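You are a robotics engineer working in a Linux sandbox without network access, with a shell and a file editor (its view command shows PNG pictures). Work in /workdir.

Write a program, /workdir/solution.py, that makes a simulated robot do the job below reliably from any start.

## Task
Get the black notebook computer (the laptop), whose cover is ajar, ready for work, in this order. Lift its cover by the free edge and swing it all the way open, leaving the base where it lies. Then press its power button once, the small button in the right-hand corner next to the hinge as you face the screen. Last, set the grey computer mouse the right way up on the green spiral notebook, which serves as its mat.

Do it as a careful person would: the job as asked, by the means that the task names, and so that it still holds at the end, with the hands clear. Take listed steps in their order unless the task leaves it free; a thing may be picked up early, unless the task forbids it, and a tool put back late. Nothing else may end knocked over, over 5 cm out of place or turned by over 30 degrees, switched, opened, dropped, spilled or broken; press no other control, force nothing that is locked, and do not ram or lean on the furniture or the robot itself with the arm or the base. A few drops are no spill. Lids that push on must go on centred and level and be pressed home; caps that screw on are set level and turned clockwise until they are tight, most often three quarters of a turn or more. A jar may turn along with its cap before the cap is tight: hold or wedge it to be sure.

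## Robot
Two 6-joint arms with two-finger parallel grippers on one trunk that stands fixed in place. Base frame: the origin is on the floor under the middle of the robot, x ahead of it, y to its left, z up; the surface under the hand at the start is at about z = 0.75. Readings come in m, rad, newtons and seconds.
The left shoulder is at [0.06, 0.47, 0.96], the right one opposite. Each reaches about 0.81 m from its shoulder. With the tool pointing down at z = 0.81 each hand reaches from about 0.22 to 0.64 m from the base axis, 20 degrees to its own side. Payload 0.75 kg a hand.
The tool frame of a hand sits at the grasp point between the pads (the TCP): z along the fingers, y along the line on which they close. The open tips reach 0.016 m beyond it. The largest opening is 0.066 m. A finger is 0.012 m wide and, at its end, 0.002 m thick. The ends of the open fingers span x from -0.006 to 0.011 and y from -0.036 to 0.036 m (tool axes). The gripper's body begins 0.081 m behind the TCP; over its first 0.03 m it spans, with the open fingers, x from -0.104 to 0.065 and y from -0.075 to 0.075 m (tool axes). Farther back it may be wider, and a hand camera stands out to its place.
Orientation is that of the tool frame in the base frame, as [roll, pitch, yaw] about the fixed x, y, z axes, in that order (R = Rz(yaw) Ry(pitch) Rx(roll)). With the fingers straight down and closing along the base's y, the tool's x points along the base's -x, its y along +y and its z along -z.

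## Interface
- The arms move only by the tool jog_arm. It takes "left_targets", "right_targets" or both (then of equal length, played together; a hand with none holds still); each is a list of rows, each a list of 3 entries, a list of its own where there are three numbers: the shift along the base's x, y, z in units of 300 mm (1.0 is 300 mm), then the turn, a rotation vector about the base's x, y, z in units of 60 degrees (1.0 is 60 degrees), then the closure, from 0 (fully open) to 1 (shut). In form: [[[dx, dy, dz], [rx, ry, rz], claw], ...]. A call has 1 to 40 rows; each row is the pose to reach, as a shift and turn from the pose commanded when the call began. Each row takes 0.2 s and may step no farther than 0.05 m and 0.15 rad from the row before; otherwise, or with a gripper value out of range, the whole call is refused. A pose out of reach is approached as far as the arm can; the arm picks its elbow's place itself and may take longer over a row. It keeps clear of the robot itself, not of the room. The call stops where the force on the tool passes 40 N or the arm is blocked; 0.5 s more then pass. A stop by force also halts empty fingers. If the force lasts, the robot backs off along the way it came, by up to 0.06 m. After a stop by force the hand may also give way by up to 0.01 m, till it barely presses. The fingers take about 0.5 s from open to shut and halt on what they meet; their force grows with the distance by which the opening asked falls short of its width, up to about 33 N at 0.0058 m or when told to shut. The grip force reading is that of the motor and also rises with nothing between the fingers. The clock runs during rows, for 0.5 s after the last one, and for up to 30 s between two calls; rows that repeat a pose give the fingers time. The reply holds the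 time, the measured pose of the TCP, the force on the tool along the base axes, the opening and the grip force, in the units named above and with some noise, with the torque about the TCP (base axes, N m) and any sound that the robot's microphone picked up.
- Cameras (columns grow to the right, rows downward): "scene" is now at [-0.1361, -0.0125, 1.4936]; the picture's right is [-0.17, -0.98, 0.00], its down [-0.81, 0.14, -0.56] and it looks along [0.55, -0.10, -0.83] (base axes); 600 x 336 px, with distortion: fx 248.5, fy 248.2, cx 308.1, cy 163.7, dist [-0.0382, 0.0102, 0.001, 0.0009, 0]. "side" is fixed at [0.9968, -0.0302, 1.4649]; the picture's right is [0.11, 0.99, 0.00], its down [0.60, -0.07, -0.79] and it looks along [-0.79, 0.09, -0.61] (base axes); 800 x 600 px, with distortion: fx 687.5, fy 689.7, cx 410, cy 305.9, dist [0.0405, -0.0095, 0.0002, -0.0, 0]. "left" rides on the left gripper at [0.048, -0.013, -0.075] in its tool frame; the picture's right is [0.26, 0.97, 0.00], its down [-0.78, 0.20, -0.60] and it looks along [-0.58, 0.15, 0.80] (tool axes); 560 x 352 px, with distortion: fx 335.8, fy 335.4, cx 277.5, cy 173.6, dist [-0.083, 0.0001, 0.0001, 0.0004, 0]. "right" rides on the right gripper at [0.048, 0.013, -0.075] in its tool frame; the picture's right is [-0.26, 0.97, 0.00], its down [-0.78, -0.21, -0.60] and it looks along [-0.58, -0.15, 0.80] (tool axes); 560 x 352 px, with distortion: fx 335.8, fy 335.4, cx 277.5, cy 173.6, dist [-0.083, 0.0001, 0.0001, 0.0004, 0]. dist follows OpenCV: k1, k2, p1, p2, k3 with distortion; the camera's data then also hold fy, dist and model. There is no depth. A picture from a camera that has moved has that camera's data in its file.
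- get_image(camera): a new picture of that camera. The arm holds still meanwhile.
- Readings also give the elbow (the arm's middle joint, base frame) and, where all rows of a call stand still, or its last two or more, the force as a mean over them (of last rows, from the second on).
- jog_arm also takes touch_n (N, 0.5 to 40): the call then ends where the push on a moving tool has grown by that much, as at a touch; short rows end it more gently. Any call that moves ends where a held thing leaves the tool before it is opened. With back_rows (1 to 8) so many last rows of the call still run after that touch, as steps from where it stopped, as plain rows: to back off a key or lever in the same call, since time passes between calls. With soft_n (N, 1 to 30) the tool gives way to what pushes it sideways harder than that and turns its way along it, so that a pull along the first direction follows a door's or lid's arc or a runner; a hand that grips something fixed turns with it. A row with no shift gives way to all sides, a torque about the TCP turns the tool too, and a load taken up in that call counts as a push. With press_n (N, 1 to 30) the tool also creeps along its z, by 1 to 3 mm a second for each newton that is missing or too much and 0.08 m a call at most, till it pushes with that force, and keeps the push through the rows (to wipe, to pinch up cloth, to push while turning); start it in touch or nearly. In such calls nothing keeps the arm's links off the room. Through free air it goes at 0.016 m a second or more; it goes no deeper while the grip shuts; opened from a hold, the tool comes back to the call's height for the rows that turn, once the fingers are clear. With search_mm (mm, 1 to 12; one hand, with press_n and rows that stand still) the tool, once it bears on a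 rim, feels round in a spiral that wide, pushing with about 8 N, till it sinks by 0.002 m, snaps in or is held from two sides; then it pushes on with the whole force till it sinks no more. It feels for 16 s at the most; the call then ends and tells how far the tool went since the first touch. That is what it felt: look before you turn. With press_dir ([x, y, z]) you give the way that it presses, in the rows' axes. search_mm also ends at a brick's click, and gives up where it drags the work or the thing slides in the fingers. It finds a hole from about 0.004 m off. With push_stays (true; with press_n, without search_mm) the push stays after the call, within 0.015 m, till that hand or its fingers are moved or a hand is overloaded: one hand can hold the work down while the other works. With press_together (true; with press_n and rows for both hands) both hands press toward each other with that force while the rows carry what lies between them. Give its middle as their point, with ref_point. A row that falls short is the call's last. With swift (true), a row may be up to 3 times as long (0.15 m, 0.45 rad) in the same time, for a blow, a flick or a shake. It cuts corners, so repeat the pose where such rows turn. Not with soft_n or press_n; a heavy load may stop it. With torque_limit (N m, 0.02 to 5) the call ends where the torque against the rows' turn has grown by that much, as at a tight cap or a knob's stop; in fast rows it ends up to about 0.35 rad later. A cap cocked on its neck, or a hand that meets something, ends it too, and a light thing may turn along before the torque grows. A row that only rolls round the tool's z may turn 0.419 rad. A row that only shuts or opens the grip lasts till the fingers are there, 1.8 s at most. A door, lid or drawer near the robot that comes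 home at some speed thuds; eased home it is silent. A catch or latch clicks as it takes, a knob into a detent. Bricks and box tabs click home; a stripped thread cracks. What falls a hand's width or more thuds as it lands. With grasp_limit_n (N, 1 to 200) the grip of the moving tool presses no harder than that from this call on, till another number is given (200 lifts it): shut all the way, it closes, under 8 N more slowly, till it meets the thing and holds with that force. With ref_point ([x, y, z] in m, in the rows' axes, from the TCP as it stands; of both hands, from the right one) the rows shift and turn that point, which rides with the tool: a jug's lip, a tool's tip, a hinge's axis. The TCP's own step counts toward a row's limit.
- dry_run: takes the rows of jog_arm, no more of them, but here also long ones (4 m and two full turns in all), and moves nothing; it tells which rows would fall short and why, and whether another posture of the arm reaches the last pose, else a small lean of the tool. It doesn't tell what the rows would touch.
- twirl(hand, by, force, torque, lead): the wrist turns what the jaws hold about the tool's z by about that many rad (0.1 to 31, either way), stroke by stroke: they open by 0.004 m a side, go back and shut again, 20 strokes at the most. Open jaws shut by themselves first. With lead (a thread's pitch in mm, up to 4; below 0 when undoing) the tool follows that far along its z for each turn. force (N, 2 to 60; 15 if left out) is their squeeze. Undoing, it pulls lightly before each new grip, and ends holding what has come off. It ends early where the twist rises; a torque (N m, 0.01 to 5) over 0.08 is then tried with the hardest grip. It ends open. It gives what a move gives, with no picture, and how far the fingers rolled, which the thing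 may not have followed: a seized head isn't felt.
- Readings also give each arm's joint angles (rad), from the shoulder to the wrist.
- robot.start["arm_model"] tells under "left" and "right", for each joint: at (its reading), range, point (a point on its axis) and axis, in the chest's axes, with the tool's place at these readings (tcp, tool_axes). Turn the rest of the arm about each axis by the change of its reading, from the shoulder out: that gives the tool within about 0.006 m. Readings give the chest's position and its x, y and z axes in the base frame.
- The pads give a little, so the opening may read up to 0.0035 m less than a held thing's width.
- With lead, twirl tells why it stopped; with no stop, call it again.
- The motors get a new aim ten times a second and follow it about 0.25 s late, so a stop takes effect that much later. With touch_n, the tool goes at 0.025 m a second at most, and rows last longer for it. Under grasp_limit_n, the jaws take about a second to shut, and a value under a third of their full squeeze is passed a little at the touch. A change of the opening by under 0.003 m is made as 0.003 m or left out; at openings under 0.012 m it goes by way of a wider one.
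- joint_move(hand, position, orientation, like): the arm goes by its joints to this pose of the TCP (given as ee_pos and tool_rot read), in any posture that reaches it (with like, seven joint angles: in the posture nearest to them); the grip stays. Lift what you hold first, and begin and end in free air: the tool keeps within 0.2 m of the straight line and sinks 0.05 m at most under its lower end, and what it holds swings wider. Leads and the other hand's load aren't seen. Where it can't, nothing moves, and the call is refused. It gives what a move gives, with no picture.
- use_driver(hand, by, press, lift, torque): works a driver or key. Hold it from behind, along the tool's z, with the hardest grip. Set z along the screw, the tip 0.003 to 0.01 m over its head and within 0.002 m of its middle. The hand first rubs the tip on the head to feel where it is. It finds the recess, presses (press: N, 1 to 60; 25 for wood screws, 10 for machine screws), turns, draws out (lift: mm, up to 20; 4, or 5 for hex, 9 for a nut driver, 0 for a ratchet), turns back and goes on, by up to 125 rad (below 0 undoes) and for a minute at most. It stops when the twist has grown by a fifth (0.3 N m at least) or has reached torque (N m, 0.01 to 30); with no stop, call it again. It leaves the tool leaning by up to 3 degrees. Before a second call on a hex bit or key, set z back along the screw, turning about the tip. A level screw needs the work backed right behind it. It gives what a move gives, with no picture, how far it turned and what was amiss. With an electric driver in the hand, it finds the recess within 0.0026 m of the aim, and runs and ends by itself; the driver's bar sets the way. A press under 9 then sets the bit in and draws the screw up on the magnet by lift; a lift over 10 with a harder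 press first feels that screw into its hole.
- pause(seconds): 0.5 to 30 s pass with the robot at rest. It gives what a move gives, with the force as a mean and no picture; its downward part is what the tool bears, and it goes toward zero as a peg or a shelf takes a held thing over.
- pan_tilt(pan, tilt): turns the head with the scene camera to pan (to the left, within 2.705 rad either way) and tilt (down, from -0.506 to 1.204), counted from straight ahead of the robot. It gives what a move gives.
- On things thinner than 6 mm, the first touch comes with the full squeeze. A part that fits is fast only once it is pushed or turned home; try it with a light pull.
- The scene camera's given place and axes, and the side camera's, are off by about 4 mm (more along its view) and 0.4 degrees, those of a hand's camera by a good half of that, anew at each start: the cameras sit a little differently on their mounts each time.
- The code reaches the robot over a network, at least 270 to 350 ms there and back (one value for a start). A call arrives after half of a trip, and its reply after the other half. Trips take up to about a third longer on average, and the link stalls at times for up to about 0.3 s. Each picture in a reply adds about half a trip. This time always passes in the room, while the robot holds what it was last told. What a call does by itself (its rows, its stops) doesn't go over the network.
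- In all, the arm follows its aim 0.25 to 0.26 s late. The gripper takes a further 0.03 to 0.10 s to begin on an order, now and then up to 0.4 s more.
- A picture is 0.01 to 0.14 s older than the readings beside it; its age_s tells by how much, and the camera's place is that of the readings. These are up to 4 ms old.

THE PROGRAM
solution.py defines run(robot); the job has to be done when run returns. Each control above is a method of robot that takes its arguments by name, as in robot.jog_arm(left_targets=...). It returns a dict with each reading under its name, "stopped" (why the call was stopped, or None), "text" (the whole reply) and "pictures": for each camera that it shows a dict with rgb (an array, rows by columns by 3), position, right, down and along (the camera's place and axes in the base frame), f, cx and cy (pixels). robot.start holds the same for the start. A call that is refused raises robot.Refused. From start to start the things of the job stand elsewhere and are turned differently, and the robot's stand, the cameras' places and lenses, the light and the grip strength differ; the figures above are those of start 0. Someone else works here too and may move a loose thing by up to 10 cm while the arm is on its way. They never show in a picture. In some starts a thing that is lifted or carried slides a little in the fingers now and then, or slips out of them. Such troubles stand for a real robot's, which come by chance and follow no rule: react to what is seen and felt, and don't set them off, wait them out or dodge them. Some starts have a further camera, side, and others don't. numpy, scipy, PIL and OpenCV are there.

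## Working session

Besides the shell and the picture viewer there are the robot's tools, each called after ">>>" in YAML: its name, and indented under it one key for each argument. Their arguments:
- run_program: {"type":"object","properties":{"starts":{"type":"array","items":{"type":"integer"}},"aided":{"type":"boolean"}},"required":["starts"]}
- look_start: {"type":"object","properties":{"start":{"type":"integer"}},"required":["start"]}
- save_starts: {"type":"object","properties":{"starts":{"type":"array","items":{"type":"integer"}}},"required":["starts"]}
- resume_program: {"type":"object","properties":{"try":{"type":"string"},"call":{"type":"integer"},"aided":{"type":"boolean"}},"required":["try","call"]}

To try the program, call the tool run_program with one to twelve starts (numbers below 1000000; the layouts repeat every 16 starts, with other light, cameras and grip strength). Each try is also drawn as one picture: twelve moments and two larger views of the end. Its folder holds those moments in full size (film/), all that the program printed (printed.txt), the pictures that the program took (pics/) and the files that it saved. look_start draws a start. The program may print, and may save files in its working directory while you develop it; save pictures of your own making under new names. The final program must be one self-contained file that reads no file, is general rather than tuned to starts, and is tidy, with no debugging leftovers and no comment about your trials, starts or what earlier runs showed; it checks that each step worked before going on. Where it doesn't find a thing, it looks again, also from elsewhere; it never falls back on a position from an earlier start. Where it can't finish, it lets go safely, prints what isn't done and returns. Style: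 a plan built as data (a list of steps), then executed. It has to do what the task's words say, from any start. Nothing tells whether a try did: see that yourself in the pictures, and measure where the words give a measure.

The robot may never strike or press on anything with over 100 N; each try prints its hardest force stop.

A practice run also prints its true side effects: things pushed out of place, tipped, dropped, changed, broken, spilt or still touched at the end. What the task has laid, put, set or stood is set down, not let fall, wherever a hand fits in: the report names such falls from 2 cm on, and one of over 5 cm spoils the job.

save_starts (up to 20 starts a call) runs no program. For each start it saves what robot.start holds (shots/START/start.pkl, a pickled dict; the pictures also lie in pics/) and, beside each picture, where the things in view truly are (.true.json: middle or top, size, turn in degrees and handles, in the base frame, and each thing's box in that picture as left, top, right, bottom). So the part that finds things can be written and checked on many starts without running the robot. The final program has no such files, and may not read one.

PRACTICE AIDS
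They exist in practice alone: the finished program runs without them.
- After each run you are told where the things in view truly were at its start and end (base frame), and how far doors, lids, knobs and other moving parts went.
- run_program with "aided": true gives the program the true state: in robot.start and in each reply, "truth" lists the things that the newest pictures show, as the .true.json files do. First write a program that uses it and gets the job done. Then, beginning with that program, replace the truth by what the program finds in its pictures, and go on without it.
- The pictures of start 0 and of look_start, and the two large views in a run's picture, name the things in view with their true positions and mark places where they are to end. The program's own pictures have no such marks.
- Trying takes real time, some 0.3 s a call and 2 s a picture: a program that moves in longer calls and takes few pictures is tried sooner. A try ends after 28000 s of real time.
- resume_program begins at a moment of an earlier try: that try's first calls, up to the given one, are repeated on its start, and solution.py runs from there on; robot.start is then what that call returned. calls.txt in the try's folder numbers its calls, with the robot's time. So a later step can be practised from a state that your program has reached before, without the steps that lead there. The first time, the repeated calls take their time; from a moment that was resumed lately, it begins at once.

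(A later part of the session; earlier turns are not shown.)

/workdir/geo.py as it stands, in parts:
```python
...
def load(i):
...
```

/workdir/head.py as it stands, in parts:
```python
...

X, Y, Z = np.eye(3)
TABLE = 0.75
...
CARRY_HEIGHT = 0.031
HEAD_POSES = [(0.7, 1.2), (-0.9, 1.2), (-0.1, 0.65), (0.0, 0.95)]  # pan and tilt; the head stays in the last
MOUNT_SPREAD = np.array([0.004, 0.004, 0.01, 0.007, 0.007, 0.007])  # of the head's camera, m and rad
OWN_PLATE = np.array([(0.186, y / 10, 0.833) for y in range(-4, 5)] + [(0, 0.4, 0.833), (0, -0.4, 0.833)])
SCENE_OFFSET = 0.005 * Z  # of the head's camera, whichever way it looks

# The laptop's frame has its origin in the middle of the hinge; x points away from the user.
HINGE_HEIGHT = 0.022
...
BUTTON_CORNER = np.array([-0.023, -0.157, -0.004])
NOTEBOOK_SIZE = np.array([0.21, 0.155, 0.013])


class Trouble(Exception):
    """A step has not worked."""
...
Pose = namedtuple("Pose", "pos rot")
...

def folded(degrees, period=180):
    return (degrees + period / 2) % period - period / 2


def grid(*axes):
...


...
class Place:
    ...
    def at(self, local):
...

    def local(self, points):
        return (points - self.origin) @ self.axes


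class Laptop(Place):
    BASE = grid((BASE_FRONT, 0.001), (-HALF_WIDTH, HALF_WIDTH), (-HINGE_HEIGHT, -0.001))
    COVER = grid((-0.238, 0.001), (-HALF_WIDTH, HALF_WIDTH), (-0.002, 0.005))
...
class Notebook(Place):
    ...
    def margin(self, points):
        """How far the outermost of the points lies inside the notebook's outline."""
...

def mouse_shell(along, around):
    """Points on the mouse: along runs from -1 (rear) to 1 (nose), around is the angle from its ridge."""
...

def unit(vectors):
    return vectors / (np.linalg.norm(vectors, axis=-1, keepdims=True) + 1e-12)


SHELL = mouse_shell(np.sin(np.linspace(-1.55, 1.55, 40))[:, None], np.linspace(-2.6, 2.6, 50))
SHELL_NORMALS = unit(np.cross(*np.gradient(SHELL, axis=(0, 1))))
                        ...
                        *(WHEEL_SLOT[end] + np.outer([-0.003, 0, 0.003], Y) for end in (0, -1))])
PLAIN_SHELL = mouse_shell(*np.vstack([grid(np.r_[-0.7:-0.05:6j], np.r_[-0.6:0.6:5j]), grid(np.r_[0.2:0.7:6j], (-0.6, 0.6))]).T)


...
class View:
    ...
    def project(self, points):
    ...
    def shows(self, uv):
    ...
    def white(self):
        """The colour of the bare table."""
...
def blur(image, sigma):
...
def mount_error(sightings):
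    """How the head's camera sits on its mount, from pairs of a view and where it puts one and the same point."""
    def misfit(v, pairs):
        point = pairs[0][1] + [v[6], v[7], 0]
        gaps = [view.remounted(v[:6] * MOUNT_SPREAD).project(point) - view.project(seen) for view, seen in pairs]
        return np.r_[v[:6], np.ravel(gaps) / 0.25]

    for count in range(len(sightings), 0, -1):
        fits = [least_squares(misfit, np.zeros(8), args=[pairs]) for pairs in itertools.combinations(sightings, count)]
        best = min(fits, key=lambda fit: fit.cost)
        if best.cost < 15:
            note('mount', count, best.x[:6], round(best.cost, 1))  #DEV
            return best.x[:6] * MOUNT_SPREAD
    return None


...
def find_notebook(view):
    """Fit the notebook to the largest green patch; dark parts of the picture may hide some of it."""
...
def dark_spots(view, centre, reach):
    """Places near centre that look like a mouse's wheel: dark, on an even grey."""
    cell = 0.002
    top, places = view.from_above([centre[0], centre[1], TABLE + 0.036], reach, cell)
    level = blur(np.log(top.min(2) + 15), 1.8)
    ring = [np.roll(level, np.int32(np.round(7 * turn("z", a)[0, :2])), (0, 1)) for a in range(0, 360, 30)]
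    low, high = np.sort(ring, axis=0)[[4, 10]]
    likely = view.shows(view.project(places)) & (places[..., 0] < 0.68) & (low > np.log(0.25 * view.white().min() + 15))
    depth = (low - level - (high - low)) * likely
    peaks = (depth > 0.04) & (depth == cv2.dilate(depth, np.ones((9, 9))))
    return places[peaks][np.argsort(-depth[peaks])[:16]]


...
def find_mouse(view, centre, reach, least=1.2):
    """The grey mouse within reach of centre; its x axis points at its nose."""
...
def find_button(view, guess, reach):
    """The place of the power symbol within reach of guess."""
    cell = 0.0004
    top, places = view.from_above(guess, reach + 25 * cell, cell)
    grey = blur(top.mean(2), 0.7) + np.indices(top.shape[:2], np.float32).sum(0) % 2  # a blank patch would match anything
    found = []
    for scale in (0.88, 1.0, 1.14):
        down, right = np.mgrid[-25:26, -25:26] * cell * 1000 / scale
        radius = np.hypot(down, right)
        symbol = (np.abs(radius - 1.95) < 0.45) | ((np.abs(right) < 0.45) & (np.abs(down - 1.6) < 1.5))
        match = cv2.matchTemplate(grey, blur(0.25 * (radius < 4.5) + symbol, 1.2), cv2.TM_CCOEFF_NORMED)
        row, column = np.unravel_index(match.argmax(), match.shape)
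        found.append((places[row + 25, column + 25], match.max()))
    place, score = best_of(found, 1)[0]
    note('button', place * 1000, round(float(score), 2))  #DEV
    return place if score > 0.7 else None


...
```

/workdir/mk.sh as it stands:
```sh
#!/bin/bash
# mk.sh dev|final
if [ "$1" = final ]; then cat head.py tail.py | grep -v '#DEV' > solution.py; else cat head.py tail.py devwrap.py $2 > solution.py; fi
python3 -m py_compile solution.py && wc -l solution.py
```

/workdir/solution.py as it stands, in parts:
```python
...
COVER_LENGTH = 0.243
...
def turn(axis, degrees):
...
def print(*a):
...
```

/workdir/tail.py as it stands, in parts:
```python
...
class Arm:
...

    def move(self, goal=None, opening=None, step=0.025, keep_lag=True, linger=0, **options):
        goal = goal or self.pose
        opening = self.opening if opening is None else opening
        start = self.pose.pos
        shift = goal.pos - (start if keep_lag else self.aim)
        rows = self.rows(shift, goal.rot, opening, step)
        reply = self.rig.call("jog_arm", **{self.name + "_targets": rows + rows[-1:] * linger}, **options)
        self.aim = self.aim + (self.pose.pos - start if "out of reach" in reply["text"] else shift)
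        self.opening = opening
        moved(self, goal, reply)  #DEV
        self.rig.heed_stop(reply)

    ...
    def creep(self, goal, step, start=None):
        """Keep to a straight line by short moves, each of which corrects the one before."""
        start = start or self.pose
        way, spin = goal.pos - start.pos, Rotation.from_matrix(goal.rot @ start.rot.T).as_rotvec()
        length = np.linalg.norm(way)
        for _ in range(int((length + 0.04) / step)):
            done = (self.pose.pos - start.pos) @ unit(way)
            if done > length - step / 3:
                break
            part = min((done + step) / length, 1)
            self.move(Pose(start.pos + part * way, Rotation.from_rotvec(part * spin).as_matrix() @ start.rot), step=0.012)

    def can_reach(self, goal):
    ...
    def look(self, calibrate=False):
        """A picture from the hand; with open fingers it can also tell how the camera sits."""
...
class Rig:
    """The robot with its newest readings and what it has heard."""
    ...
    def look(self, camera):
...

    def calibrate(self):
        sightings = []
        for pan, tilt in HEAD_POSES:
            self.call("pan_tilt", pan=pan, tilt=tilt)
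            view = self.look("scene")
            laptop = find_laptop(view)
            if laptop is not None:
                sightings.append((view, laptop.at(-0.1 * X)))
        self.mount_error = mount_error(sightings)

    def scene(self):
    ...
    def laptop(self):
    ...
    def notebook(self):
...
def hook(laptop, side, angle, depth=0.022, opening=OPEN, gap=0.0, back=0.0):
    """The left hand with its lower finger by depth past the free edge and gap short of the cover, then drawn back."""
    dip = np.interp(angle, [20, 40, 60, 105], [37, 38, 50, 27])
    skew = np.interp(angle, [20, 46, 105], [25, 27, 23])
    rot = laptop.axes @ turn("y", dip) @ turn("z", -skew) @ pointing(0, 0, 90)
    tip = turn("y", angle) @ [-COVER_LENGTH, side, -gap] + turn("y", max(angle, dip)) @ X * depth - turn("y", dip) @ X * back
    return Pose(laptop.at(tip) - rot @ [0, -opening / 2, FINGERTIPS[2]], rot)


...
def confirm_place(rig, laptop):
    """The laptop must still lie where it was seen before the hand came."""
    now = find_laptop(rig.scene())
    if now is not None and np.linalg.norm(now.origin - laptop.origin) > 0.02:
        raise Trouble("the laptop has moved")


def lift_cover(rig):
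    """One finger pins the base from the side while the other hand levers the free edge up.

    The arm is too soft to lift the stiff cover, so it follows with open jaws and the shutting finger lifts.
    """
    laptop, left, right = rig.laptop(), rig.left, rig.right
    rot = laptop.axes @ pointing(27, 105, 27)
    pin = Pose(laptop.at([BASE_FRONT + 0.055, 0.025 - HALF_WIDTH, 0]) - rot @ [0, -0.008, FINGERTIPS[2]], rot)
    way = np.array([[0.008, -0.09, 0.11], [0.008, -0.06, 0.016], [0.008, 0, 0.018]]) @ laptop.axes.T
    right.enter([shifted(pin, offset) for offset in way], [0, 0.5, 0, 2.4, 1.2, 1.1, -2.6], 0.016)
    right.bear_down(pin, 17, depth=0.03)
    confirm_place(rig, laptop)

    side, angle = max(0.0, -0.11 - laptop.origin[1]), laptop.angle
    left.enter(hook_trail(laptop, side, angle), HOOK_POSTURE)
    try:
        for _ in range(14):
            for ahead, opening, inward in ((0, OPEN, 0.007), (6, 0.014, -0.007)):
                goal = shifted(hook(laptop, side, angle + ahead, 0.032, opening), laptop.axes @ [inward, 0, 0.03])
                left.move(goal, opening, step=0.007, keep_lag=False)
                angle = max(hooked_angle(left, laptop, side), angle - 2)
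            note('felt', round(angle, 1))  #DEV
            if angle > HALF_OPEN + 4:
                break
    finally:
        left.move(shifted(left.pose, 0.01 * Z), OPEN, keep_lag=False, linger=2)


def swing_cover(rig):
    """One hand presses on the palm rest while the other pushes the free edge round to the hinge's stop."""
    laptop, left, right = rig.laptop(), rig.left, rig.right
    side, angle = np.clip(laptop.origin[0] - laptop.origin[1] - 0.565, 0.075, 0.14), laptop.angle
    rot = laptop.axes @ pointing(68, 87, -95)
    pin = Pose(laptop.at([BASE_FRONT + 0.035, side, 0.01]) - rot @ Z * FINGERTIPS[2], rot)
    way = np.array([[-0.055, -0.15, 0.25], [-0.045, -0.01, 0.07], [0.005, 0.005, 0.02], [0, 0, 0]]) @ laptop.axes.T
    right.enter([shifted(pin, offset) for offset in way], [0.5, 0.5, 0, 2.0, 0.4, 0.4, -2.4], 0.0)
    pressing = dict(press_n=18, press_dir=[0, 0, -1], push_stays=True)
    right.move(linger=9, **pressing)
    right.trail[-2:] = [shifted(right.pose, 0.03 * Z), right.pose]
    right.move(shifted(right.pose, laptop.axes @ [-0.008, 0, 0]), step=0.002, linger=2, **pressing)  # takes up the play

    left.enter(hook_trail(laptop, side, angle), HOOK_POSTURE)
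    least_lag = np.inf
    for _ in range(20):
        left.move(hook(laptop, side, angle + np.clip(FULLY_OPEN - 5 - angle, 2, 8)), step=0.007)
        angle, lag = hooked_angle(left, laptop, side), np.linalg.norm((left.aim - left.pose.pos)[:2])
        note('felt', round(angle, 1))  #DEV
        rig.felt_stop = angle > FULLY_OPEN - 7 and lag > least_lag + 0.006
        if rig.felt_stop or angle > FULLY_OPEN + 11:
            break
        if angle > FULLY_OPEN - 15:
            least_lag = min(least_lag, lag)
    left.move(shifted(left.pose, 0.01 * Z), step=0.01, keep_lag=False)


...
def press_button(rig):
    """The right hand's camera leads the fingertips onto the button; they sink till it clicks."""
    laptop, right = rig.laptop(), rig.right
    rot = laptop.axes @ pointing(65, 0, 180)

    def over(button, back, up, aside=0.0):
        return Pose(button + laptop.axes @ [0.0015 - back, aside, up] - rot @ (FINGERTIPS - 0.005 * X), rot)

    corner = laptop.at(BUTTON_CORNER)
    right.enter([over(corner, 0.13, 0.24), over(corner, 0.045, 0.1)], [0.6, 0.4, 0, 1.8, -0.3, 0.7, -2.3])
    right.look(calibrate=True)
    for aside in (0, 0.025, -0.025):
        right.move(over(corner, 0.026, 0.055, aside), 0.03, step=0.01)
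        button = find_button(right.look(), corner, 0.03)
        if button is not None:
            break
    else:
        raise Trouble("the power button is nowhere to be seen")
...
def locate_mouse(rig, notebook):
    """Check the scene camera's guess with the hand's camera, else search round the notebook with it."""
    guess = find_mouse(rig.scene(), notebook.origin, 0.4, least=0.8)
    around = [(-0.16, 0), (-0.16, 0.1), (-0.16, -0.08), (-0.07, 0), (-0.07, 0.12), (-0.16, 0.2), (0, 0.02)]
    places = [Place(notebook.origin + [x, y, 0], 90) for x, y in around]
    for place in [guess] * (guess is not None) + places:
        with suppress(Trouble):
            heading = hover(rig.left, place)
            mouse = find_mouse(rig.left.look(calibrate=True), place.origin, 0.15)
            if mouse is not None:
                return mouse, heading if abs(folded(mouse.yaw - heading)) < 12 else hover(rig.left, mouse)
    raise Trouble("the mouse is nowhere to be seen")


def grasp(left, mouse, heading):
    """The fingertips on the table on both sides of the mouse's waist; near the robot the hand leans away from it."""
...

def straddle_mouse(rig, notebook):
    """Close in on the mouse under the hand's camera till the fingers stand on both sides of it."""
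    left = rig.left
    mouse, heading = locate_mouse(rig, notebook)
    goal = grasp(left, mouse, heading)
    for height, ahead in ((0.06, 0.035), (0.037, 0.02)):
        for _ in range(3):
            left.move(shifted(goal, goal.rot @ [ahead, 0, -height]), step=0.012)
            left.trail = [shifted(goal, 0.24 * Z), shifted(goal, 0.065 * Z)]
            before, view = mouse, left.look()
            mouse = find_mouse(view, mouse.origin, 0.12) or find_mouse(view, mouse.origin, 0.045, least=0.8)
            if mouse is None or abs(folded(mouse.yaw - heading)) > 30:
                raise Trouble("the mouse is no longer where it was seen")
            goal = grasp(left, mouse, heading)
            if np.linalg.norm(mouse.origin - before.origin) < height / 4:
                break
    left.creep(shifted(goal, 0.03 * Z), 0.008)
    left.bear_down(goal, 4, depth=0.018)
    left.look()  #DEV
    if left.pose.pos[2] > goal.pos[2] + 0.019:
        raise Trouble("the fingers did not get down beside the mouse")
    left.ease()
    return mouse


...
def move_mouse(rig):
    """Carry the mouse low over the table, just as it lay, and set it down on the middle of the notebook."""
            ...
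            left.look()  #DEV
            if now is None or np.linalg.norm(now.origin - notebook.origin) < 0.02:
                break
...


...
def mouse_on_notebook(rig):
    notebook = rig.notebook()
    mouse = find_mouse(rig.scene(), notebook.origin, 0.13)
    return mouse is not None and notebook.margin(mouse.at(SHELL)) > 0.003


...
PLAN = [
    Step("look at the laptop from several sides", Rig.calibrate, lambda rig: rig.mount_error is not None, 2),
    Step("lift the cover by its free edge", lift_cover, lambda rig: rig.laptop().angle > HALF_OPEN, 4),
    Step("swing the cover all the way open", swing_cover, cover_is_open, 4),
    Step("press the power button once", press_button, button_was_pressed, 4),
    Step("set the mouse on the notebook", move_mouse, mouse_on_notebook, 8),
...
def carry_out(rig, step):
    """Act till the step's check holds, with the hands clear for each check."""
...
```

```bash
cd /workdir && cp head.py tmp/head_v1.py && cp tail.py tmp/tail_v1.py && python3 - <<'E'
def sub(s,a,b):
    assert s.count(a)==1,(s.count(a),a)
    return s.replace(a,b)
s=open('head.py').read()
a=s.index('X, Y, Z = np.eye(3)'); b=s.index("# The laptop's frame")
s=s[:a]+'''# Lengths are in metres, forces in newtons and angles in degrees; joint postures are in radians.
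X, Y, Z = np.eye(3)
TABLE = 0.75

# The robot.
OPEN = 0.066
FINGERTIPS = np.array([0.0035, 0.0, 0.0165])  # between the fingers' ends, in tool axes
STIFFNESS = 2500.0  # of a folded arm
FRICTION = 7.0  # the upward force that a freely sinking hand reads
WRIST_RANGE = 170.0
HOOK_POSTURE = [1.4, 0.7, 0, 1.4, -1.1, 0.8, 0.4]
SIDE_HOLD_POSTURE = [0, 0.5, 0, 2.4, 1.2, 1.1, -2.6]
TOP_HOLD_POSTURE = [0.5, 0.5, 0, 2.0, 0.4, 0.4, -2.4]
BUTTON_POSTURE = [0.6, 0.4, 0, 1.8, -0.3, 0.7, -2.3]
HEAD_POSTURES = [(0.7, 1.2), (-0.9, 1.2), (-0.1, 0.65), (0.0, 0.95)]  # the head stays in the last
HEAD_OFFSET = 0.005 * Z  # of the head's camera, whichever way it looks
MOUNT_SPREAD = np.r_[0.004, 0.004, 0.01, np.radians([0.4, 0.4, 0.4])]  # how far that camera may sit askew
OWN_PLATE = np.array([(0.186, y / 10, 0.833) for y in range(-4, 5)] + [(0, 0.4, 0.833), (0, -0.4, 0.833)])

'''+s[b:]
s=sub(s,"# The laptop's frame has its origin in the middle of the hinge; x points away from the user.","# The things. The laptop's frame has its origin in the middle of the hinge; x points away from the user.")
s=sub(s,'''NOTEBOOK_SIZE = np.array([0.21, 0.155, 0.013])
''','''NOTEBOOK_SIZE = np.array([0.21, 0.155, 0.013])
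CARRY_HEIGHT = 0.031
''')
s=sub(s,'''def unit(vectors):
    return vectors / (np.linalg.norm(vectors, axis=-1, keepdims=True) + 1e-12)


''','')
s=sub(s,'''def folded(''','''def unit(vectors):
    return vectors / (np.linalg.norm(vectors, axis=-1, keepdims=True) + 1e-12)


def folded(''')
s=sub(s,'''        return (points - self.origin) @ self.axes
''','''        return (points - self.origin) @ self.axes

    def distance(self, other):
        return np.linalg.norm(self.origin - other.origin)
''')
s=sub(s,'''PLAIN_SHELL = mouse_shell(*np.vstack([grid(np.r_[-0.7:-0.05:6j], np.r_[-0.6:0.6:5j]), grid(np.r_[0.2:0.7:6j], (-0.6, 0.6))]).T)''',
'''PLAIN_SHELL = mouse_shell(*np.vstack([grid(np.r_[-0.7:-0.05:6j], np.r_[-0.6:0.6:5j]),
                                      grid(np.r_[0.2:0.7:6j], (-0.6, 0.6))]).T)''')
s=sub(s,'''    """How the head's camera sits on its mount, from pairs of a view and where it puts one and the same point."""
''','''    """How the head's camera sits, from pairs of a view and where it puts one point; misfits are left out."""
''')
s=sub(s,'''    likely = view.shows(view.project(places)) & (places[..., 0] < 0.68) & (low > np.log(0.25 * view.white().min() + 15))
    depth = (low - level - (high - low)) * likely
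''','''    in_reach = view.shows(view.project(places)) & (places[..., 0] < 0.68)
    depth = (low - level - (high - low)) * in_reach * (low > np.log(0.25 * view.white().min() + 15))
''')
s=sub(s,'''    grey = blur(top.mean(2), 0.7) + np.indices(top.shape[:2], np.float32).sum(0) % 2  # a blank patch would match anything
''','''    chequer = np.indices(top.shape[:2], np.float32).sum(0) % 2  # a wholly blank patch would match anything
    grey = blur(top.mean(2), 0.7) + chequer
''')
open('head.py','w').write(s)

s=open('tail.py').read()
s=s.replace('HEAD_POSES','HEAD_POSTURES').replace('SCENE_OFFSET','HEAD_OFFSET')
s=sub(s,'[0, 0.5, 0, 2.4, 1.2, 1.1, -2.6]','SIDE_HOLD_POSTURE'); s=sub(s,'[0.5, 0.5, 0, 2.0, 0.4, 0.4, -2.4]','TOP_HOLD_POSTURE'); s=sub(s,'[0.6, 0.4, 0, 1.8, -0.3, 0.7, -2.3]','BUTTON_POSTURE')
s=sub(s,'''            self.move(Pose(start.pos + part * way, Rotation.from_rotvec(part * spin).as_matrix() @ start.rot), step=0.012)
''','''            rot = Rotation.from_rotvec(part * spin).as_matrix() @ start.rot
            self.move(Pose(start.pos + part * way, rot), step=0.012)
''')
s=sub(s,'''linger=0, **options):
''','''linger=0, **options):
        """One straight move in rows of step; without keep_lag, goal is the motors' aim, so their push is known."""
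''')
s=sub(s,'np.linalg.norm(now.origin - laptop.origin)','now.distance(laptop)')
s=sub(s,'np.linalg.norm(now.origin - notebook.origin)','now.distance(notebook)')
s=sub(s,'''    def calibrate(self):
''','''    def calibrate(self):
        """Whichever way the head is turned, its camera must put the laptop in the same place."""
''')
s=sub(s,'''    guess = find_mouse(rig.scene(), notebook.origin, 0.4, least=0.8)
''','''    view = rig.scene()
    near, far = (find_mouse(view, notebook.origin - 0.15 * X, reach, least=0.8) for reach in (0.25, 0.45))
''')
s=sub(s,'[guess] * (guess is not None) + places','filter(None, [near, *places, far])')
s=sub(s,'''def straddle_mouse(''','''def track_mouse(view, last):
    """The mouse near its last sighting; a faint match will do if it agrees with that."""
    mouse = find_mouse(view, last.origin, 0.12)
    if mouse is None:
        mouse = find_mouse(view, last.origin, 0.045, least=0.4)
        if mouse is None or mouse.distance(last) > 0.012 or abs(folded(mouse.yaw - last.yaw, 360)) > 8:
            raise Trouble("the mouse is no longer where it was seen")
    return mouse


def straddle_mouse(''')
s=sub(s,'''            before, view = mouse, left.look()
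            mouse = find_mouse(view, mouse.origin, 0.12) or find_mouse(view, mouse.origin, 0.045, least=0.8)
            if mouse is None or abs(folded(mouse.yaw - heading)) > 30:
                raise Trouble("the mouse is no longer where it was seen")
            goal = grasp(left, mouse, heading)
            if np.linalg.norm(mouse.origin - before.origin) < height / 4:''','''            before, mouse = mouse, track_mouse(left.look(), mouse)
            if abs(folded(mouse.yaw - heading)) > 30:
                raise Trouble("the mouse has been turned")
            goal = grasp(left, mouse, heading)
            if mouse.distance(before) < height / 4:''')
s=sub(s,'notebook.origin, 0.13)','notebook.origin, 0.08)')
open('tail.py','w').write(s)
E
sed -i 's/SCENE_OFFSET/HEAD_OFFSET/' t13.py
./mk.sh final; awk 'length>120{print FILENAME": "FNR": "length}' solution.py; python3 -m pyflakes solution.py 2>&1 | head
cat > t19.py <<'E'
from head import *
import head,pickle,glob,sys
from t13 import scene
from multiprocessing import Pool
np.set_printoptions(precision=0,suppress=True,linewidth=200)
def one(f):
    run=f[5:-8]; L=pickle.load(open(f,'rb')); ids=[int(l.split()[0][1:]) for l in open(f[:-7]+'out.txt') if ' mouse [' in l]
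    if not ids: return ''
    out=run[9:]
    for i in (ids[0],ids[-1]):
        r=L[i][1]; v=scene(run,r); n=find_notebook(v); head.SCORE=-9; m=find_mouse(v,n.origin,0.08,-5)
        out+=f' {head.SCORE:.2f}'+(f'/{n.margin(m.at(SHELL))*1000:.0f}' if m else '')
        if i==ids[0]:
            m=find_mouse(v,n.origin-0.15*X,0.25,0.8); t=[o for o in r['truth'] if 'mouse' in o['name']][0]
            out+=f" g{head.SCORE:.2f}{(m.origin-t['centre'])[:2]*1000}"
    return out
print(' | '.join(Pool(2).map(one,sorted(sum([glob.glob(f'runs/{r}*/log.pkl') for r in sys.argv[1:]],[])))))
E
python3 t19.py 025 026 029 030
```

```text
892 solution.py
solution.py: 610: 125
python3.13: No module named pyflakes
12 -9.00 g1.60[-3.  1.] 2.05/16 | 13 -9.00 g1.93[-1. -4.] 2.15/16 | 15 -9.00 g2.02[-4.  5.] 2.06/10 | 4 -9.00 g1.71[2. 5.] 1.85/18 | 5 0.47/-0 g1.85[-6. -0.] 1.97/19 | 7 -9.00 g2.04[-0. -9.] 1.95/18 | 101 -9.00 g1.82[-2. -6.] 2.04/12 | 102 -9.00 g1.77[-1.  6.] 1.95/9 | 104 0.63/-6 g1.68[-7. 14.] 1.92/3 | 106 -9.00 g1.71[ 1. -3.] 1.97/17 | 107 -9.00 g1.46[ 1. -5.] 1.63/16 |  | 113 -9.00 g1.57[5. 4.] 1.71/13 | 115 -9.00 g1.46[-3. -2.] 1.84/18 | 104 0.67/-0 g1.68[-3. -1.] 1.93/19 | 108 -9.00 g1.42[-5. -4.] 1.99/20 | 124 -9.00 g1.70[-2. -4.] 2.23/20 | 125 -9.00 g1.71[-1. -4.] 1.98/18 |  | 141 0.63/-23 g2.01[ 0. -2.] 2.20/19 | 140 -9.00 g1.37[-2.  1.] 1.84/15 | 156 -9.00 g1.96[ 1. -0.] 2.10/20 | 160 0.88/-6 g1.80[-1. -6.] 2.13/19 | 161 -9.00 g1.79[-6.  1.] 2.16/19 | 162 0.24/-14 g1.32[-7. -5.] 1.79/21 | 163 -9.00 g1.54[1. 1.] 1.77/17 | 164 -9.00 g1.60[ 3. -1.] 1.67/16 | 166 -9.00 g2.03[-3. -3.] 2.14/20
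```

```bash
cd /workdir && python3 - <<'E'
s=open('tail.py').read()
a='''    tip = turn("y", angle) @ [-COVER_LENGTH, side, -gap] + turn("y", max(angle, dip)) @ X * depth - turn("y", dip) @ X * back
'''
assert a in s
s=s.replace(a,'''    edge = turn("y", angle) @ [-COVER_LENGTH, side, -gap]
    tip = edge + turn("y", max(angle, dip)) @ X * depth - turn("y", dip) @ X * back
''')
s=s.rstrip('\n')+'\n'
open('tail.py','w').write(s)
E
./mk.sh final; awk 'length>120{print FNR": "length}' solution.py; grep -n -i -E 'note\(|moved\(|truth|DEV|pickle|open\(' solution.py
```

```text
893 solution.py
689:def cover_is_open(rig):
```

>>> run_program:
  starts: [1000,1001,1002,1003,1004,1005,1006,1007]

```text
start 1000: the program ran to its end; ended at 328 s after 208 calls; force stops 0; side effects: none; picture: runs/031_start1000/film.png
truly, at the start (base frame, m): laptop lid middle [0.382, -0.08, 0.813], turned to 20.0 degrees (shut 0.0, open 105.0); computer mouse middle [0.295, 0.2, 0.769], turned 0.0 degrees; notebook middle [0.459, 0.221, 0.756], turned 96.0 degrees; laptop middle [0.375, -0.08, 0.76], turned 90.0 degrees
truly, at the end (base frame, m): laptop lid middle [0.523, -0.087, 0.887], turned to 105.0 degrees (shut 0.0, open 105.0); laptop power button middle [0.465, -0.244, 0.766], slid to -0.0 (shut 0.0, open 0.002); computer mouse middle [0.454, 0.226, 0.782], turned -2.0 degrees; notebook middle [0.459, 0.221, 0.756], turned 96.0 degrees; right Ctrl key middle [0.527, 0.493, 0.772], slid to -0.0 (shut 0.0, open 0.004); Menu key middle [0.528, 0.516, 0.772], slid to -0.0 (shut 0.0, open 0.004); number pad 0 key middle [0.525, 0.397, 0.772], slid to -0.0 (shut 0.0, open 0.004); Fn key middle [0.529, 0.539, 0.772], slid to -0.0 (shut 0.0, open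 0.004); number pad dot key middle [0.524, 0.369, 0.772], slid to -0.0 (shut 0.0, open 0.004); right Alt key middle [0.529, 0.563, 0.772], slid to -0.0 (shut 0.0, open 0.004); right Shift key middle [0.547, 0.506, 0.772], slid to -0.0 (shut 0.0, open 0.004); number pad Enter key middle [0.533, 0.35, 0.772], slid to -0.0 (shut 0.0, open 0.004); Enter key middle [0.565, 0.501, 0.772], slid to -0.0 (shut 0.0, open 0.004); backslash key middle [0.584, 0.494, 0.772], slid to -0.0 (shut 0.0, open 0.004); Space key middle [0.531, 0.633, 0.772], slid to -0.0 (shut 0.0, open 0.004); number pad plus key middle [0.57, 0.349, 0.772], slid to -0.0 (shut 0.0, open 0.004)
truly, parts that move: laptop lid turns from 0 (shut) to 105 (open) degrees: 20 at the start, 19.8 to 105 on the way, 105 at the end; right Ctrl key slides from 0 (shut) to 4 (open) mm: -0 at the start, -0 to -0 on the way, -0 at the end; number pad 0 key slides from 0 (shut) to 4 (open) mm: -0 at the start, -0 to -0 on the way, -0 at the end; number pad dot key slides from 0 (shut) to 4 (open) mm: -0 at the start, -0 to -0 on the way, -0 at the end; right Shift key slides from 0 (shut) to 4 (open) mm: -0 at the start, -0 to -0 on the way, -0 at the end; number pad Enter key slides from 0 (shut) to 4 (open) mm: -0 at the start, -0 to -0 on the way, -0 at the end; Enter key slides from 0 (shut) to 4 (open) mm: -0 at the start, -0 to -0 on the way, -0 at the end; number pad 6 key slides from 0 (shut) to 4 (open) mm: -0 at the start, -0 to -0 on the way, -0 at the end
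All steps are done.

start 1001: the program ran to its end; ended at 295 s after 171 calls; force stops 0; side effects: laptop was pushed out of place; picture: runs/031_start1001/film.png
truly, at the start (base frame, m): laptop lid middle [0.382, -0.08, 0.813], turned to 20.0 degrees (shut 0.0, open 105.0); computer mouse middle [0.283, 0.224, 0.769], turned 7.0 degrees; notebook middle [0.44, 0.203, 0.756], turned 90.0 degrees; laptop middle [0.375, -0.08, 0.76], turned 90.0 degrees
truly, at the end (base frame, m): laptop lid middle [0.392, -0.024, 0.795], turned to 10.9 degrees (shut 0.0, open 105.0); computer mouse middle [0.283, 0.224, 0.769], turned 7.0 degrees; notebook middle [0.445, 0.231, 0.756], turned 86.0 degrees; Left key middle [0.527, 0.467, 0.772], slid to -0.0 (shut 0.0, open 0.004); Down key middle [0.526, 0.448, 0.772], slid to -0.0 (shut 0.0, open 0.004); Right key middle [0.526, 0.43, 0.772], slid to -0.0 (shut 0.0, open 0.004); right Ctrl key middle [0.527, 0.493, 0.772], slid to -0.0 (shut 0.0, open 0.004); Menu key middle [0.528, 0.516, 0.772], slid to -0.0 (shut 0.0, open 0.004); number pad 0 key middle [0.525, 0.397, 0.772], slid to -0.0 (shut 0.0, open 0.004); Fn key middle [0.529, 0.539, 0.772], slid to -0.0 (shut 0.0, open 0.004); number pad dot key middle [0.524, 0.369, 0.772], slid to -0.0 (shut 0.0, open 0.004); right Alt key middle [0.529, 0.563, 0.772], slid to -0.0 (shut 0.0, open 0.004); right Shift key middle [0.547, 0.506, 0.772], slid to -0.0 (shut 0.0, open 0.004); number pad 1 key middle [0.544, 0.406, 0.772], slid to -0.0 (shut 0.0, open 0.004); number pad 2 key middle [0.543, 0.387, 0.772], slid to -0.0 (shut 0.0, open 0.004); number pad Enter key middle [0.533, 0.35, 0.772], slid to -0.0 (shut 0.0, open 0.004)
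truly, parts that move: laptop lid turns from 0 (shut) to 105 (open) degrees: 20 at the start, 10.9 to 20 on the way, 10.9 at the end; Down key slides from 0 (shut) to 4 (open) mm: -0 at the start, -0 to -0 on the way, -0 at the end; Left key slides from 0 (shut) to 4 (open) mm: -0 at the start, -0 to -0 on the way, -0 at the end; Right key slides from 0 (shut) to 4 (open) mm: -0 at the start, -0 to -0 on the way, -0 at the end; right Ctrl key slides from 0 (shut) to 4 (open) mm: -0 at the start, -0 to -0 on the way, -0 at the end; Menu key slides from 0 (shut) to 4 (open) mm: -0 at the start, -0 to -0 on the way, -0 at the end; number pad 0 key slides from 0 (shut) to 4 (open) mm: -0 at the start, -0 to -0 on the way, -0 at the end; Fn key slides from 0 (shut) to 4 (open) mm: -0 at the start, -0 to -0 on the way, -0 at the end
Not done: lift the cover by its free edge; swing the cover all the way open; press the power button once; set the mouse on the notebook; leave the cover all the way open.

start 1002: the program ran to its end; ended at 325 s after 196 calls; force stops 0; side effects: none; picture: runs/031_start1002/film.png
truly, at the start (base frame, m): laptop lid middle [0.382, -0.08, 0.813], turned to 19.9 degrees (shut 0.0, open 105.0); computer mouse middle [0.295, 0.2, 0.769], turned 0.0 degrees; notebook middle [0.462, 0.215, 0.756], turned -102.0 degrees; laptop middle [0.375, -0.08, 0.76], turned 90.0 degrees
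truly, at the end (base frame, m): laptop lid middle [0.522, -0.079, 0.887], turned to 105.0 degrees (shut 0.0, open 105.0); laptop power button middle [0.471, -0.238, 0.766], slid to -0.0 (shut 0.0, open 0.002); computer mouse middle [0.464, 0.222, 0.782], turned 2.0 degrees; notebook middle [0.462, 0.215, 0.756], turned -102.0 degrees; right Ctrl key middle [0.527, 0.493, 0.772], slid to -0.0 (shut 0.0, open 0.004); Menu key middle [0.528, 0.516, 0.772], slid to -0.0 (shut 0.0, open 0.004); number pad 0 key middle [0.525, 0.397, 0.772], slid to -0.0 (shut 0.0, open 0.004); Fn key middle [0.529, 0.54, 0.772], slid to -0.0 (shut 0.0, open 0.004); right Alt key middle [0.529, 0.563, 0.772], slid to -0.0 (shut 0.0, open 0.004); right Shift key middle [0.546, 0.506, 0.772], slid to -0.0 (shut 0.0, open 0.004); number pad Enter key middle [0.533, 0.35, 0.772], slid to -0.0 (shut 0.0, open 0.004); Enter key middle [0.565, 0.501, 0.772], slid to -0.0 (shut 0.0, open 0.004); bottle cap middle [0.59, -0.74, 0.966], turned -90.0 degrees; Space key middle [0.531, 0.633, 0.772], slid to -0.0 (shut 0.0, open 0.004); number pad plus key middle [0.57, 0.349, 0.772], slid to -0.0 (shut 0.0, open 0.004); backspace key middle [0.602, 0.498, 0.772], slid to -0.0 (shut 0.0, open 0.004)
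truly, parts that move: laptop lid turns from 0 (shut) to 105 (open) degrees: 19.9 at the start, 19.6 to 105 on the way, 105 at the end; right Ctrl key slides from 0 (shut) to 4 (open) mm: -0 at the start, -0 to -0 on the way, -0 at the end; Menu key slides from 0 (shut) to 4 (open) mm: -0 at the start, -0 to -0 on the way, -0 at the end; number pad 0 key slides from 0 (shut) to 4 (open) mm: -0 at the start, -0 to -0 on the way, -0 at the end; Fn key slides from 0 (shut) to 4 (open) mm: -0 at the start, -0 to -0 on the way, -0 at the end; right Alt key slides from 0 (shut) to 4 (open) mm: -0 at the start, -0 to -0 on the way, -0 at the end; right Shift key slides from 0 (shut) to 4 (open) mm: -0 at the start, -0 to -0 on the way, -0 at the end; number pad Enter key slides from 0 (shut) to 4 (open) mm: -0 at the start, -0 to -0 on the way, -0 at the end
All steps are done.

start 1003: the program ran to its end; ended at 319 s after 203 calls; force stops 0; side effects: none; picture: runs/031_start1003/film.png
truly, at the start (base frame, m): laptop lid middle [0.382, -0.08, 0.813], turned to 19.9 degrees (shut 0.0, open 105.0); computer mouse middle [0.295, 0.2, 0.769], turned 0.0 degrees; notebook middle [0.471, 0.2, 0.756], turned 90.0 degrees; laptop middle [0.375, -0.08, 0.76], turned 90.0 degrees
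truly, at the end (base frame, m): laptop lid middle [0.525, -0.079, 0.887], turned to 105.0 degrees (shut 0.0, open 105.0); laptop power button middle [0.471, -0.237, 0.766], slid to -0.0 (shut 0.0, open 0.002); computer mouse middle [0.47, 0.206, 0.782], turned 0.0 degrees; notebook middle [0.472, 0.2, 0.756], turned 90.0 degrees; Left key middle [0.527, 0.467, 0.772], slid to -0.0 (shut 0.0, open 0.004); right Ctrl key middle [0.527, 0.493, 0.772], slid to -0.0 (shut 0.0, open 0.004); Right key middle [0.526, 0.43, 0.772], slid to -0.0 (shut 0.0, open 0.004); Menu key middle [0.528, 0.516, 0.772], slid to -0.0 (shut 0.0, open 0.004); number pad 0 key middle [0.525, 0.397, 0.772], slid to -0.0 (shut 0.0, open 0.004); Fn key middle [0.529, 0.54, 0.772], slid to -0.0 (shut 0.0, open 0.004); number pad dot key middle [0.524, 0.369, 0.772], slid to -0.0 (shut 0.0, open 0.004); right Alt key middle [0.529, 0.563, 0.772], slid to -0.0 (shut 0.0, open 0.004); right Shift key middle [0.546, 0.506, 0.772], slid to -0.0 (shut 0.0, open 0.004); number pad Enter key middle [0.533, 0.35, 0.772], slid to -0.0 (shut 0.0, open 0.004); Enter key middle [0.565, 0.501, 0.772], slid to -0.0 (shut 0.0, open 0.004); Del key middle [0.583, 0.466, 0.772], slid to -0.0 (shut 0.0, open 0.004)
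truly, parts that move: laptop lid turns from 0 (shut) to 105 (open) degrees: 19.9 at the start, 19.7 to 105 on the way, 105 at the end; right Ctrl key slides from 0 (shut) to 4 (open) mm: -0 at the start, -0 to -0 on the way, -0 at the end; Menu key slides from 0 (shut) to 4 (open) mm: -0 at the start, -0 to -0 on the way, -0 at the end; number pad 0 key slides from 0 (shut) to 4 (open) mm: -0 at the start, -0 to -0 on the way, -0 at the end; Fn key slides from 0 (shut) to 4 (open) mm: -0 at the start, -0 to -0 on the way, -0 at the end; number pad dot key slides from 0 (shut) to 4 (open) mm: -0 at the start, -0 to -0 on the way, -0 at the end; right Alt key slides from 0 (shut) to 4 (open) mm: -0 at the start, -0 to -0 on the way, -0 at the end; right Shift key slides from 0 (shut) to 4 (open) mm: -0 at the start, -0 to -0 on the way, -0 at the end
All steps are done.

start 1004: the program ran to its end; ended at 308 s after 205 calls; force stops 0; side effects: none; picture: runs/031_start1004/film.png
truly, at the start (base frame, m): laptop lid middle [0.332, -0.13, 0.813], turned to 19.9 degrees (shut 0.0, open 105.0); computer mouse middle [0.236, 0.2, 0.769], turned 14.0 degrees; notebook middle [0.409, 0.181, 0.756], turned 89.0 degrees; laptop middle [0.325, -0.13, 0.76], turned 90.0 degrees
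truly, at the end (base frame, m): laptop lid middle [0.472, -0.129, 0.887], turned to 105.0 degrees (shut 0.0, open 105.0); laptop power button middle [0.421, -0.288, 0.766], slid to -0.0 (shut 0.0, open 0.002); computer mouse middle [0.411, 0.184, 0.782], turned 17.0 degrees; notebook middle [0.409, 0.181, 0.756], turned 89.0 degrees; Menu key middle [0.478, 0.466, 0.772], slid to -0.0 (shut 0.0, open 0.004); right Ctrl key middle [0.477, 0.443, 0.772], slid to -0.0 (shut 0.0, open 0.004); Fn key middle [0.479, 0.49, 0.772], slid to -0.0 (shut 0.0, open 0.004); Left key middle [0.477, 0.417, 0.772], slid to -0.0 (shut 0.0, open 0.004); right Alt key middle [0.479, 0.513, 0.772], slid to -0.0 (shut 0.0, open 0.004); Down key middle [0.476, 0.398, 0.772], slid to -0.0 (shut 0.0, open 0.004); right Shift key middle [0.496, 0.456, 0.772], slid to -0.0 (shut 0.0, open 0.004); Right key middle [0.476, 0.38, 0.772], slid to -0.0 (shut 0.0, open 0.004); slash key middle [0.497, 0.491, 0.772], slid to -0.0 (shut 0.0, open 0.004); dot key middle [0.498, 0.51, 0.772], slid to -0.0 (shut 0.0, open 0.004); comma key middle [0.498, 0.529, 0.772], slid to -0.0 (shut 0.0, open 0.004); Up key middle [0.495, 0.398, 0.772], slid to -0.0 (shut 0.0, open 0.004)
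truly, parts that move: laptop lid turns from 0 (shut) to 105 (open) degrees: 19.9 at the start, 19.7 to 105 on the way, 105 at the end; Menu key slides from 0 (shut) to 4 (open) mm: -0 at the start, -0 to -0 on the way, -0 at the end; right Ctrl key slides from 0 (shut) to 4 (open) mm: -0 at the start, -0 to -0 on the way, -0 at the end; Fn key slides from 0 (shut) to 4 (open) mm: -0 at the start, -0 to -0 on the way, -0 at the end; Left key slides from 0 (shut) to 4 (open) mm: -0 at the start, -0 to -0 on the way, -0 at the end; right Alt key slides from 0 (shut) to 4 (open) mm: -0 at the start, -0 to -0 on the way, -0 at the end; Down key slides from 0 (shut) to 4 (open) mm: -0 at the start, -0 to -0 on the way, -0 at the end; right Shift key slides from 0 (shut) to 4 (open) mm: -0 at the start, -0 to -0 on the way, -0 at the end
All steps are done.

start 1005: the program ran to its end; ended at 328 s after 204 calls; force stops 0; side effects: none; picture: runs/031_start1005/film.png
truly, at the start (base frame, m): laptop lid middle [0.332, -0.13, 0.813], turned to 19.9 degrees (shut 0.0, open 105.0); computer mouse middle [0.245, 0.15, 0.769], turned 0.0 degrees; notebook middle [0.41, 0.169, 0.756], turned 98.0 degrees; laptop middle [0.325, -0.13, 0.76], turned 90.0 degrees
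truly, at the end (base frame, m): laptop lid middle [0.47, -0.126, 0.887], turned to 105.0 degrees (shut 0.0, open 105.0); laptop power button middle [0.421, -0.285, 0.766], slid to -0.0 (shut 0.0, open 0.002); computer mouse middle [0.407, 0.166, 0.782], turned 6.0 degrees; notebook middle [0.412, 0.169, 0.756], turned 98.0 degrees; Menu key middle [0.478, 0.466, 0.772], slid to -0.0 (shut 0.0, open 0.004); right Ctrl key middle [0.477, 0.443, 0.772], slid to -0.0 (shut 0.0, open 0.004); Fn key middle [0.479, 0.49, 0.772], slid to -0.0 (shut 0.0, open 0.004); Left key middle [0.477, 0.417, 0.772], slid to -0.0 (shut 0.0, open 0.004); right Alt key middle [0.479, 0.513, 0.772], slid to -0.0 (shut 0.0, open 0.004); Down key middle [0.476, 0.398, 0.772], slid to -0.0 (shut 0.0, open 0.004); Right key middle [0.476, 0.38, 0.772], slid to -0.0 (shut 0.0, open 0.004); right Shift key middle [0.496, 0.456, 0.772], slid to -0.0 (shut 0.0, open 0.004); slash key middle [0.497, 0.491, 0.772], slid to -0.0 (shut 0.0, open 0.004); dot key middle [0.498, 0.51, 0.772], slid to -0.0 (shut 0.0, open 0.004); Up key middle [0.495, 0.398, 0.772], slid to -0.0 (shut 0.0, open 0.004); comma key middle [0.498, 0.529, 0.772], slid to -0.0 (shut 0.0, open 0.004)
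truly, parts that move: laptop lid turns from 0 (shut) to 105 (open) degrees: 19.9 at the start, 19.7 to 105 on the way, 105 at the end; Menu key slides from 0 (shut) to 4 (open) mm: -0 at the start, -0 to -0 on the way, -0 at the end; right Ctrl key slides from 0 (shut) to 4 (open) mm: -0 at the start, -0 to -0 on the way, -0 at the end; Fn key slides from 0 (shut) to 4 (open) mm: -0 at the start, -0 to -0 on the way, -0 at the end; Left key slides from 0 (shut) to 4 (open) mm: -0 at the start, -0 to -0 on the way, -0 at the end; right Alt key slides from 0 (shut) to 4 (open) mm: -0 at the start, -0 to -0 on the way, -0 at the end; Down key slides from 0 (shut) to 4 (open) mm: -0 at the start, -0 to -0 on the way, -0 at the end; Right key slides from 0 (shut) to 4 (open) mm: -0 at the start, -0 to -0 on the way, -0 at the end
All steps are done.

start 1006: the program ran to its end; ended at 308 s after 197 calls; force stops 0; side effects: none; picture: runs/031_start1006/film.png
truly, at the start (base frame, m): laptop lid middle [0.382, -0.08, 0.813], turned to 19.9 degrees (shut 0.0, open 105.0); computer mouse middle [0.277, 0.212, 0.769], turned -177.0 degrees; notebook middle [0.445, 0.22, 0.756], turned -90.0 degrees; laptop middle [0.375, -0.08, 0.76], turned 90.0 degrees
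truly, at the end (base frame, m): laptop lid middle [0.522, -0.085, 0.887], turned to 105.0 degrees (shut 0.0, open 105.0); laptop power button middle [0.468, -0.242, 0.766], slid to -0.0 (shut 0.0, open 0.002); computer mouse middle [0.449, 0.219, 0.782], turned -177.0 degrees; notebook middle [0.446, 0.22, 0.756], turned -90.0 degrees; Right key middle [0.526, 0.43, 0.772], slid to -0.0 (shut 0.0, open 0.004); right Ctrl key middle [0.527, 0.493, 0.772], slid to -0.0 (shut 0.0, open 0.004); Menu key middle [0.528, 0.516, 0.772], slid to -0.0 (shut 0.0, open 0.004); number pad 0 key middle [0.525, 0.397, 0.772], slid to -0.0 (shut 0.0, open 0.004); Fn key middle [0.529, 0.539, 0.772], slid to -0.0 (shut 0.0, open 0.004); number pad dot key middle [0.524, 0.369, 0.772], slid to -0.0 (shut 0.0, open 0.004); Up key middle [0.545, 0.448, 0.772], slid to -0.0 (shut 0.0, open 0.004); right Alt key middle [0.529, 0.563, 0.772], slid to -0.0 (shut 0.0, open 0.004); right Shift key middle [0.547, 0.506, 0.772], slid to -0.0 (shut 0.0, open 0.004); number pad Enter key middle [0.533, 0.35, 0.772], slid to -0.0 (shut 0.0, open 0.004); Enter key middle [0.565, 0.501, 0.772], slid to -0.0 (shut 0.0, open 0.004); PgDn key middle [0.582, 0.428, 0.772], slid to -0.0 (shut 0.0, open 0.004)
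truly, parts that move: laptop lid turns from 0 (shut) to 105 (open) degrees: 19.9 at the start, 19.7 to 105 on the way, 105 at the end; Left key slides from 0 (shut) to 4 (open) mm: -0 at the start, -0 to -0 on the way, -0 at the end; Down key slides from 0 (shut) to 4 (open) mm: -0 at the start, -0 to -0 on the way, -0 at the end; Right key slides from 0 (shut) to 4 (open) mm: -0 at the start, -0 to -0 on the way, -0 at the end; right Ctrl key slides from 0 (shut) to 4 (open) mm: -0 at the start, -0 to -0 on the way, -0 at the end; Menu key slides from 0 (shut) to 4 (open) mm: -0 at the start, -0 to -0 on the way, -0 at the end; number pad 0 key slides from 0 (shut) to 4 (open) mm: -0 at the start, -0 to -0 on the way, -0 at the end; Fn key slides from 0 (shut) to 4 (open) mm: -0 at the start, -0 to -0 on the way, -0 at the end
All steps are done.

start 1007: the program ran to its end; ended at 305 s after 193 calls; force stops 0; side effects: none; picture: runs/031_start1007/film.png
truly, at the start (base frame, m): laptop lid middle [0.382, -0.03, 0.813], turned to 19.9 degrees (shut 0.0, open 105.0); computer mouse middle [0.287, 0.228, 0.769], turned 1.0 degrees; notebook middle [0.445, 0.27, 0.756], turned -90.0 degrees; laptop middle [0.375, -0.03, 0.76], turned 90.0 degrees
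truly, at the end (base frame, m): laptop lid middle [0.526, -0.035, 0.887], turned to 105.0 degrees (shut 0.0, open 105.0); laptop power button middle [0.472, -0.193, 0.766], slid to -0.0 (shut 0.0, open 0.002); computer mouse middle [0.442, 0.269, 0.782], turned 2.0 degrees; notebook middle [0.445, 0.27, 0.756], turned -90.0 degrees; number pad 0 key middle [0.525, 0.447, 0.772], slid to -0.0 (shut 0.0, open 0.004); number pad dot key middle [0.524, 0.419, 0.772], slid to -0.0 (shut 0.0, open 0.004); right Ctrl key middle [0.528, 0.543, 0.772], slid to -0.0 (shut 0.0, open 0.004); number pad Enter key middle [0.533, 0.4, 0.772], slid to -0.0 (shut 0.0, open 0.004); number pad 3 key middle [0.543, 0.418, 0.772], slid to -0.0 (shut 0.0, open 0.004); Menu key middle [0.528, 0.566, 0.772], slid to -0.0 (shut 0.0, open 0.004); Fn key middle [0.529, 0.589, 0.772], slid to -0.0 (shut 0.0, open 0.004); right Shift key middle [0.547, 0.556, 0.772], slid to -0.0 (shut 0.0, open 0.004); number pad 6 key middle [0.562, 0.418, 0.772], slid to -0.0 (shut 0.0, open 0.004); right Alt key middle [0.529, 0.613, 0.772], slid to -0.0 (shut 0.0, open 0.004); Enter key middle [0.565, 0.551, 0.772], slid to -0.0 (shut 0.0, open 0.004); number pad plus key middle [0.57, 0.399, 0.772], slid to -0.0 (shut 0.0, open 0.004)
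truly, parts that move: laptop lid turns from 0 (shut) to 105 (open) degrees: 19.9 at the start, 19.7 to 105 on the way, 105 at the end; number pad 0 key slides from 0 (shut) to 4 (open) mm: -0 at the start, -0 to -0 on the way, -0 at the end; Right key slides from 0 (shut) to 4 (open) mm: -0 at the start, -0 to -0 on the way, -0 at the end; Down key slides from 0 (shut) to 4 (open) mm: -0 at the start, -0 to -0 on the way, -0 at the end; number pad dot key slides from 0 (shut) to 4 (open) mm: -0 at the start, -0 to -0 on the way, -0 at the end; Left key slides from 0 (shut) to 4 (open) mm: -0 at the start, -0 to -0 on the way, -0 at the end; right Ctrl key slides from 0 (shut) to 4 (open) mm: -0 at the start, -0 to -0 on the way, -0 at the end; number pad Enter key slides from 0 (shut) to 4 (open) mm: -0 at the start, -0 to -0 on the way, -0 at the end
All steps are done.
```

```bash
cd /workdir && cat > e17.py <<'E'
def real_run(robot):
    rig = Rig(robot)
    for step in PLAN[:2]: carry_out(rig, step._replace(attempts=2))
E
./mk.sh dev e17.py
```

```text
958 solution.py
```

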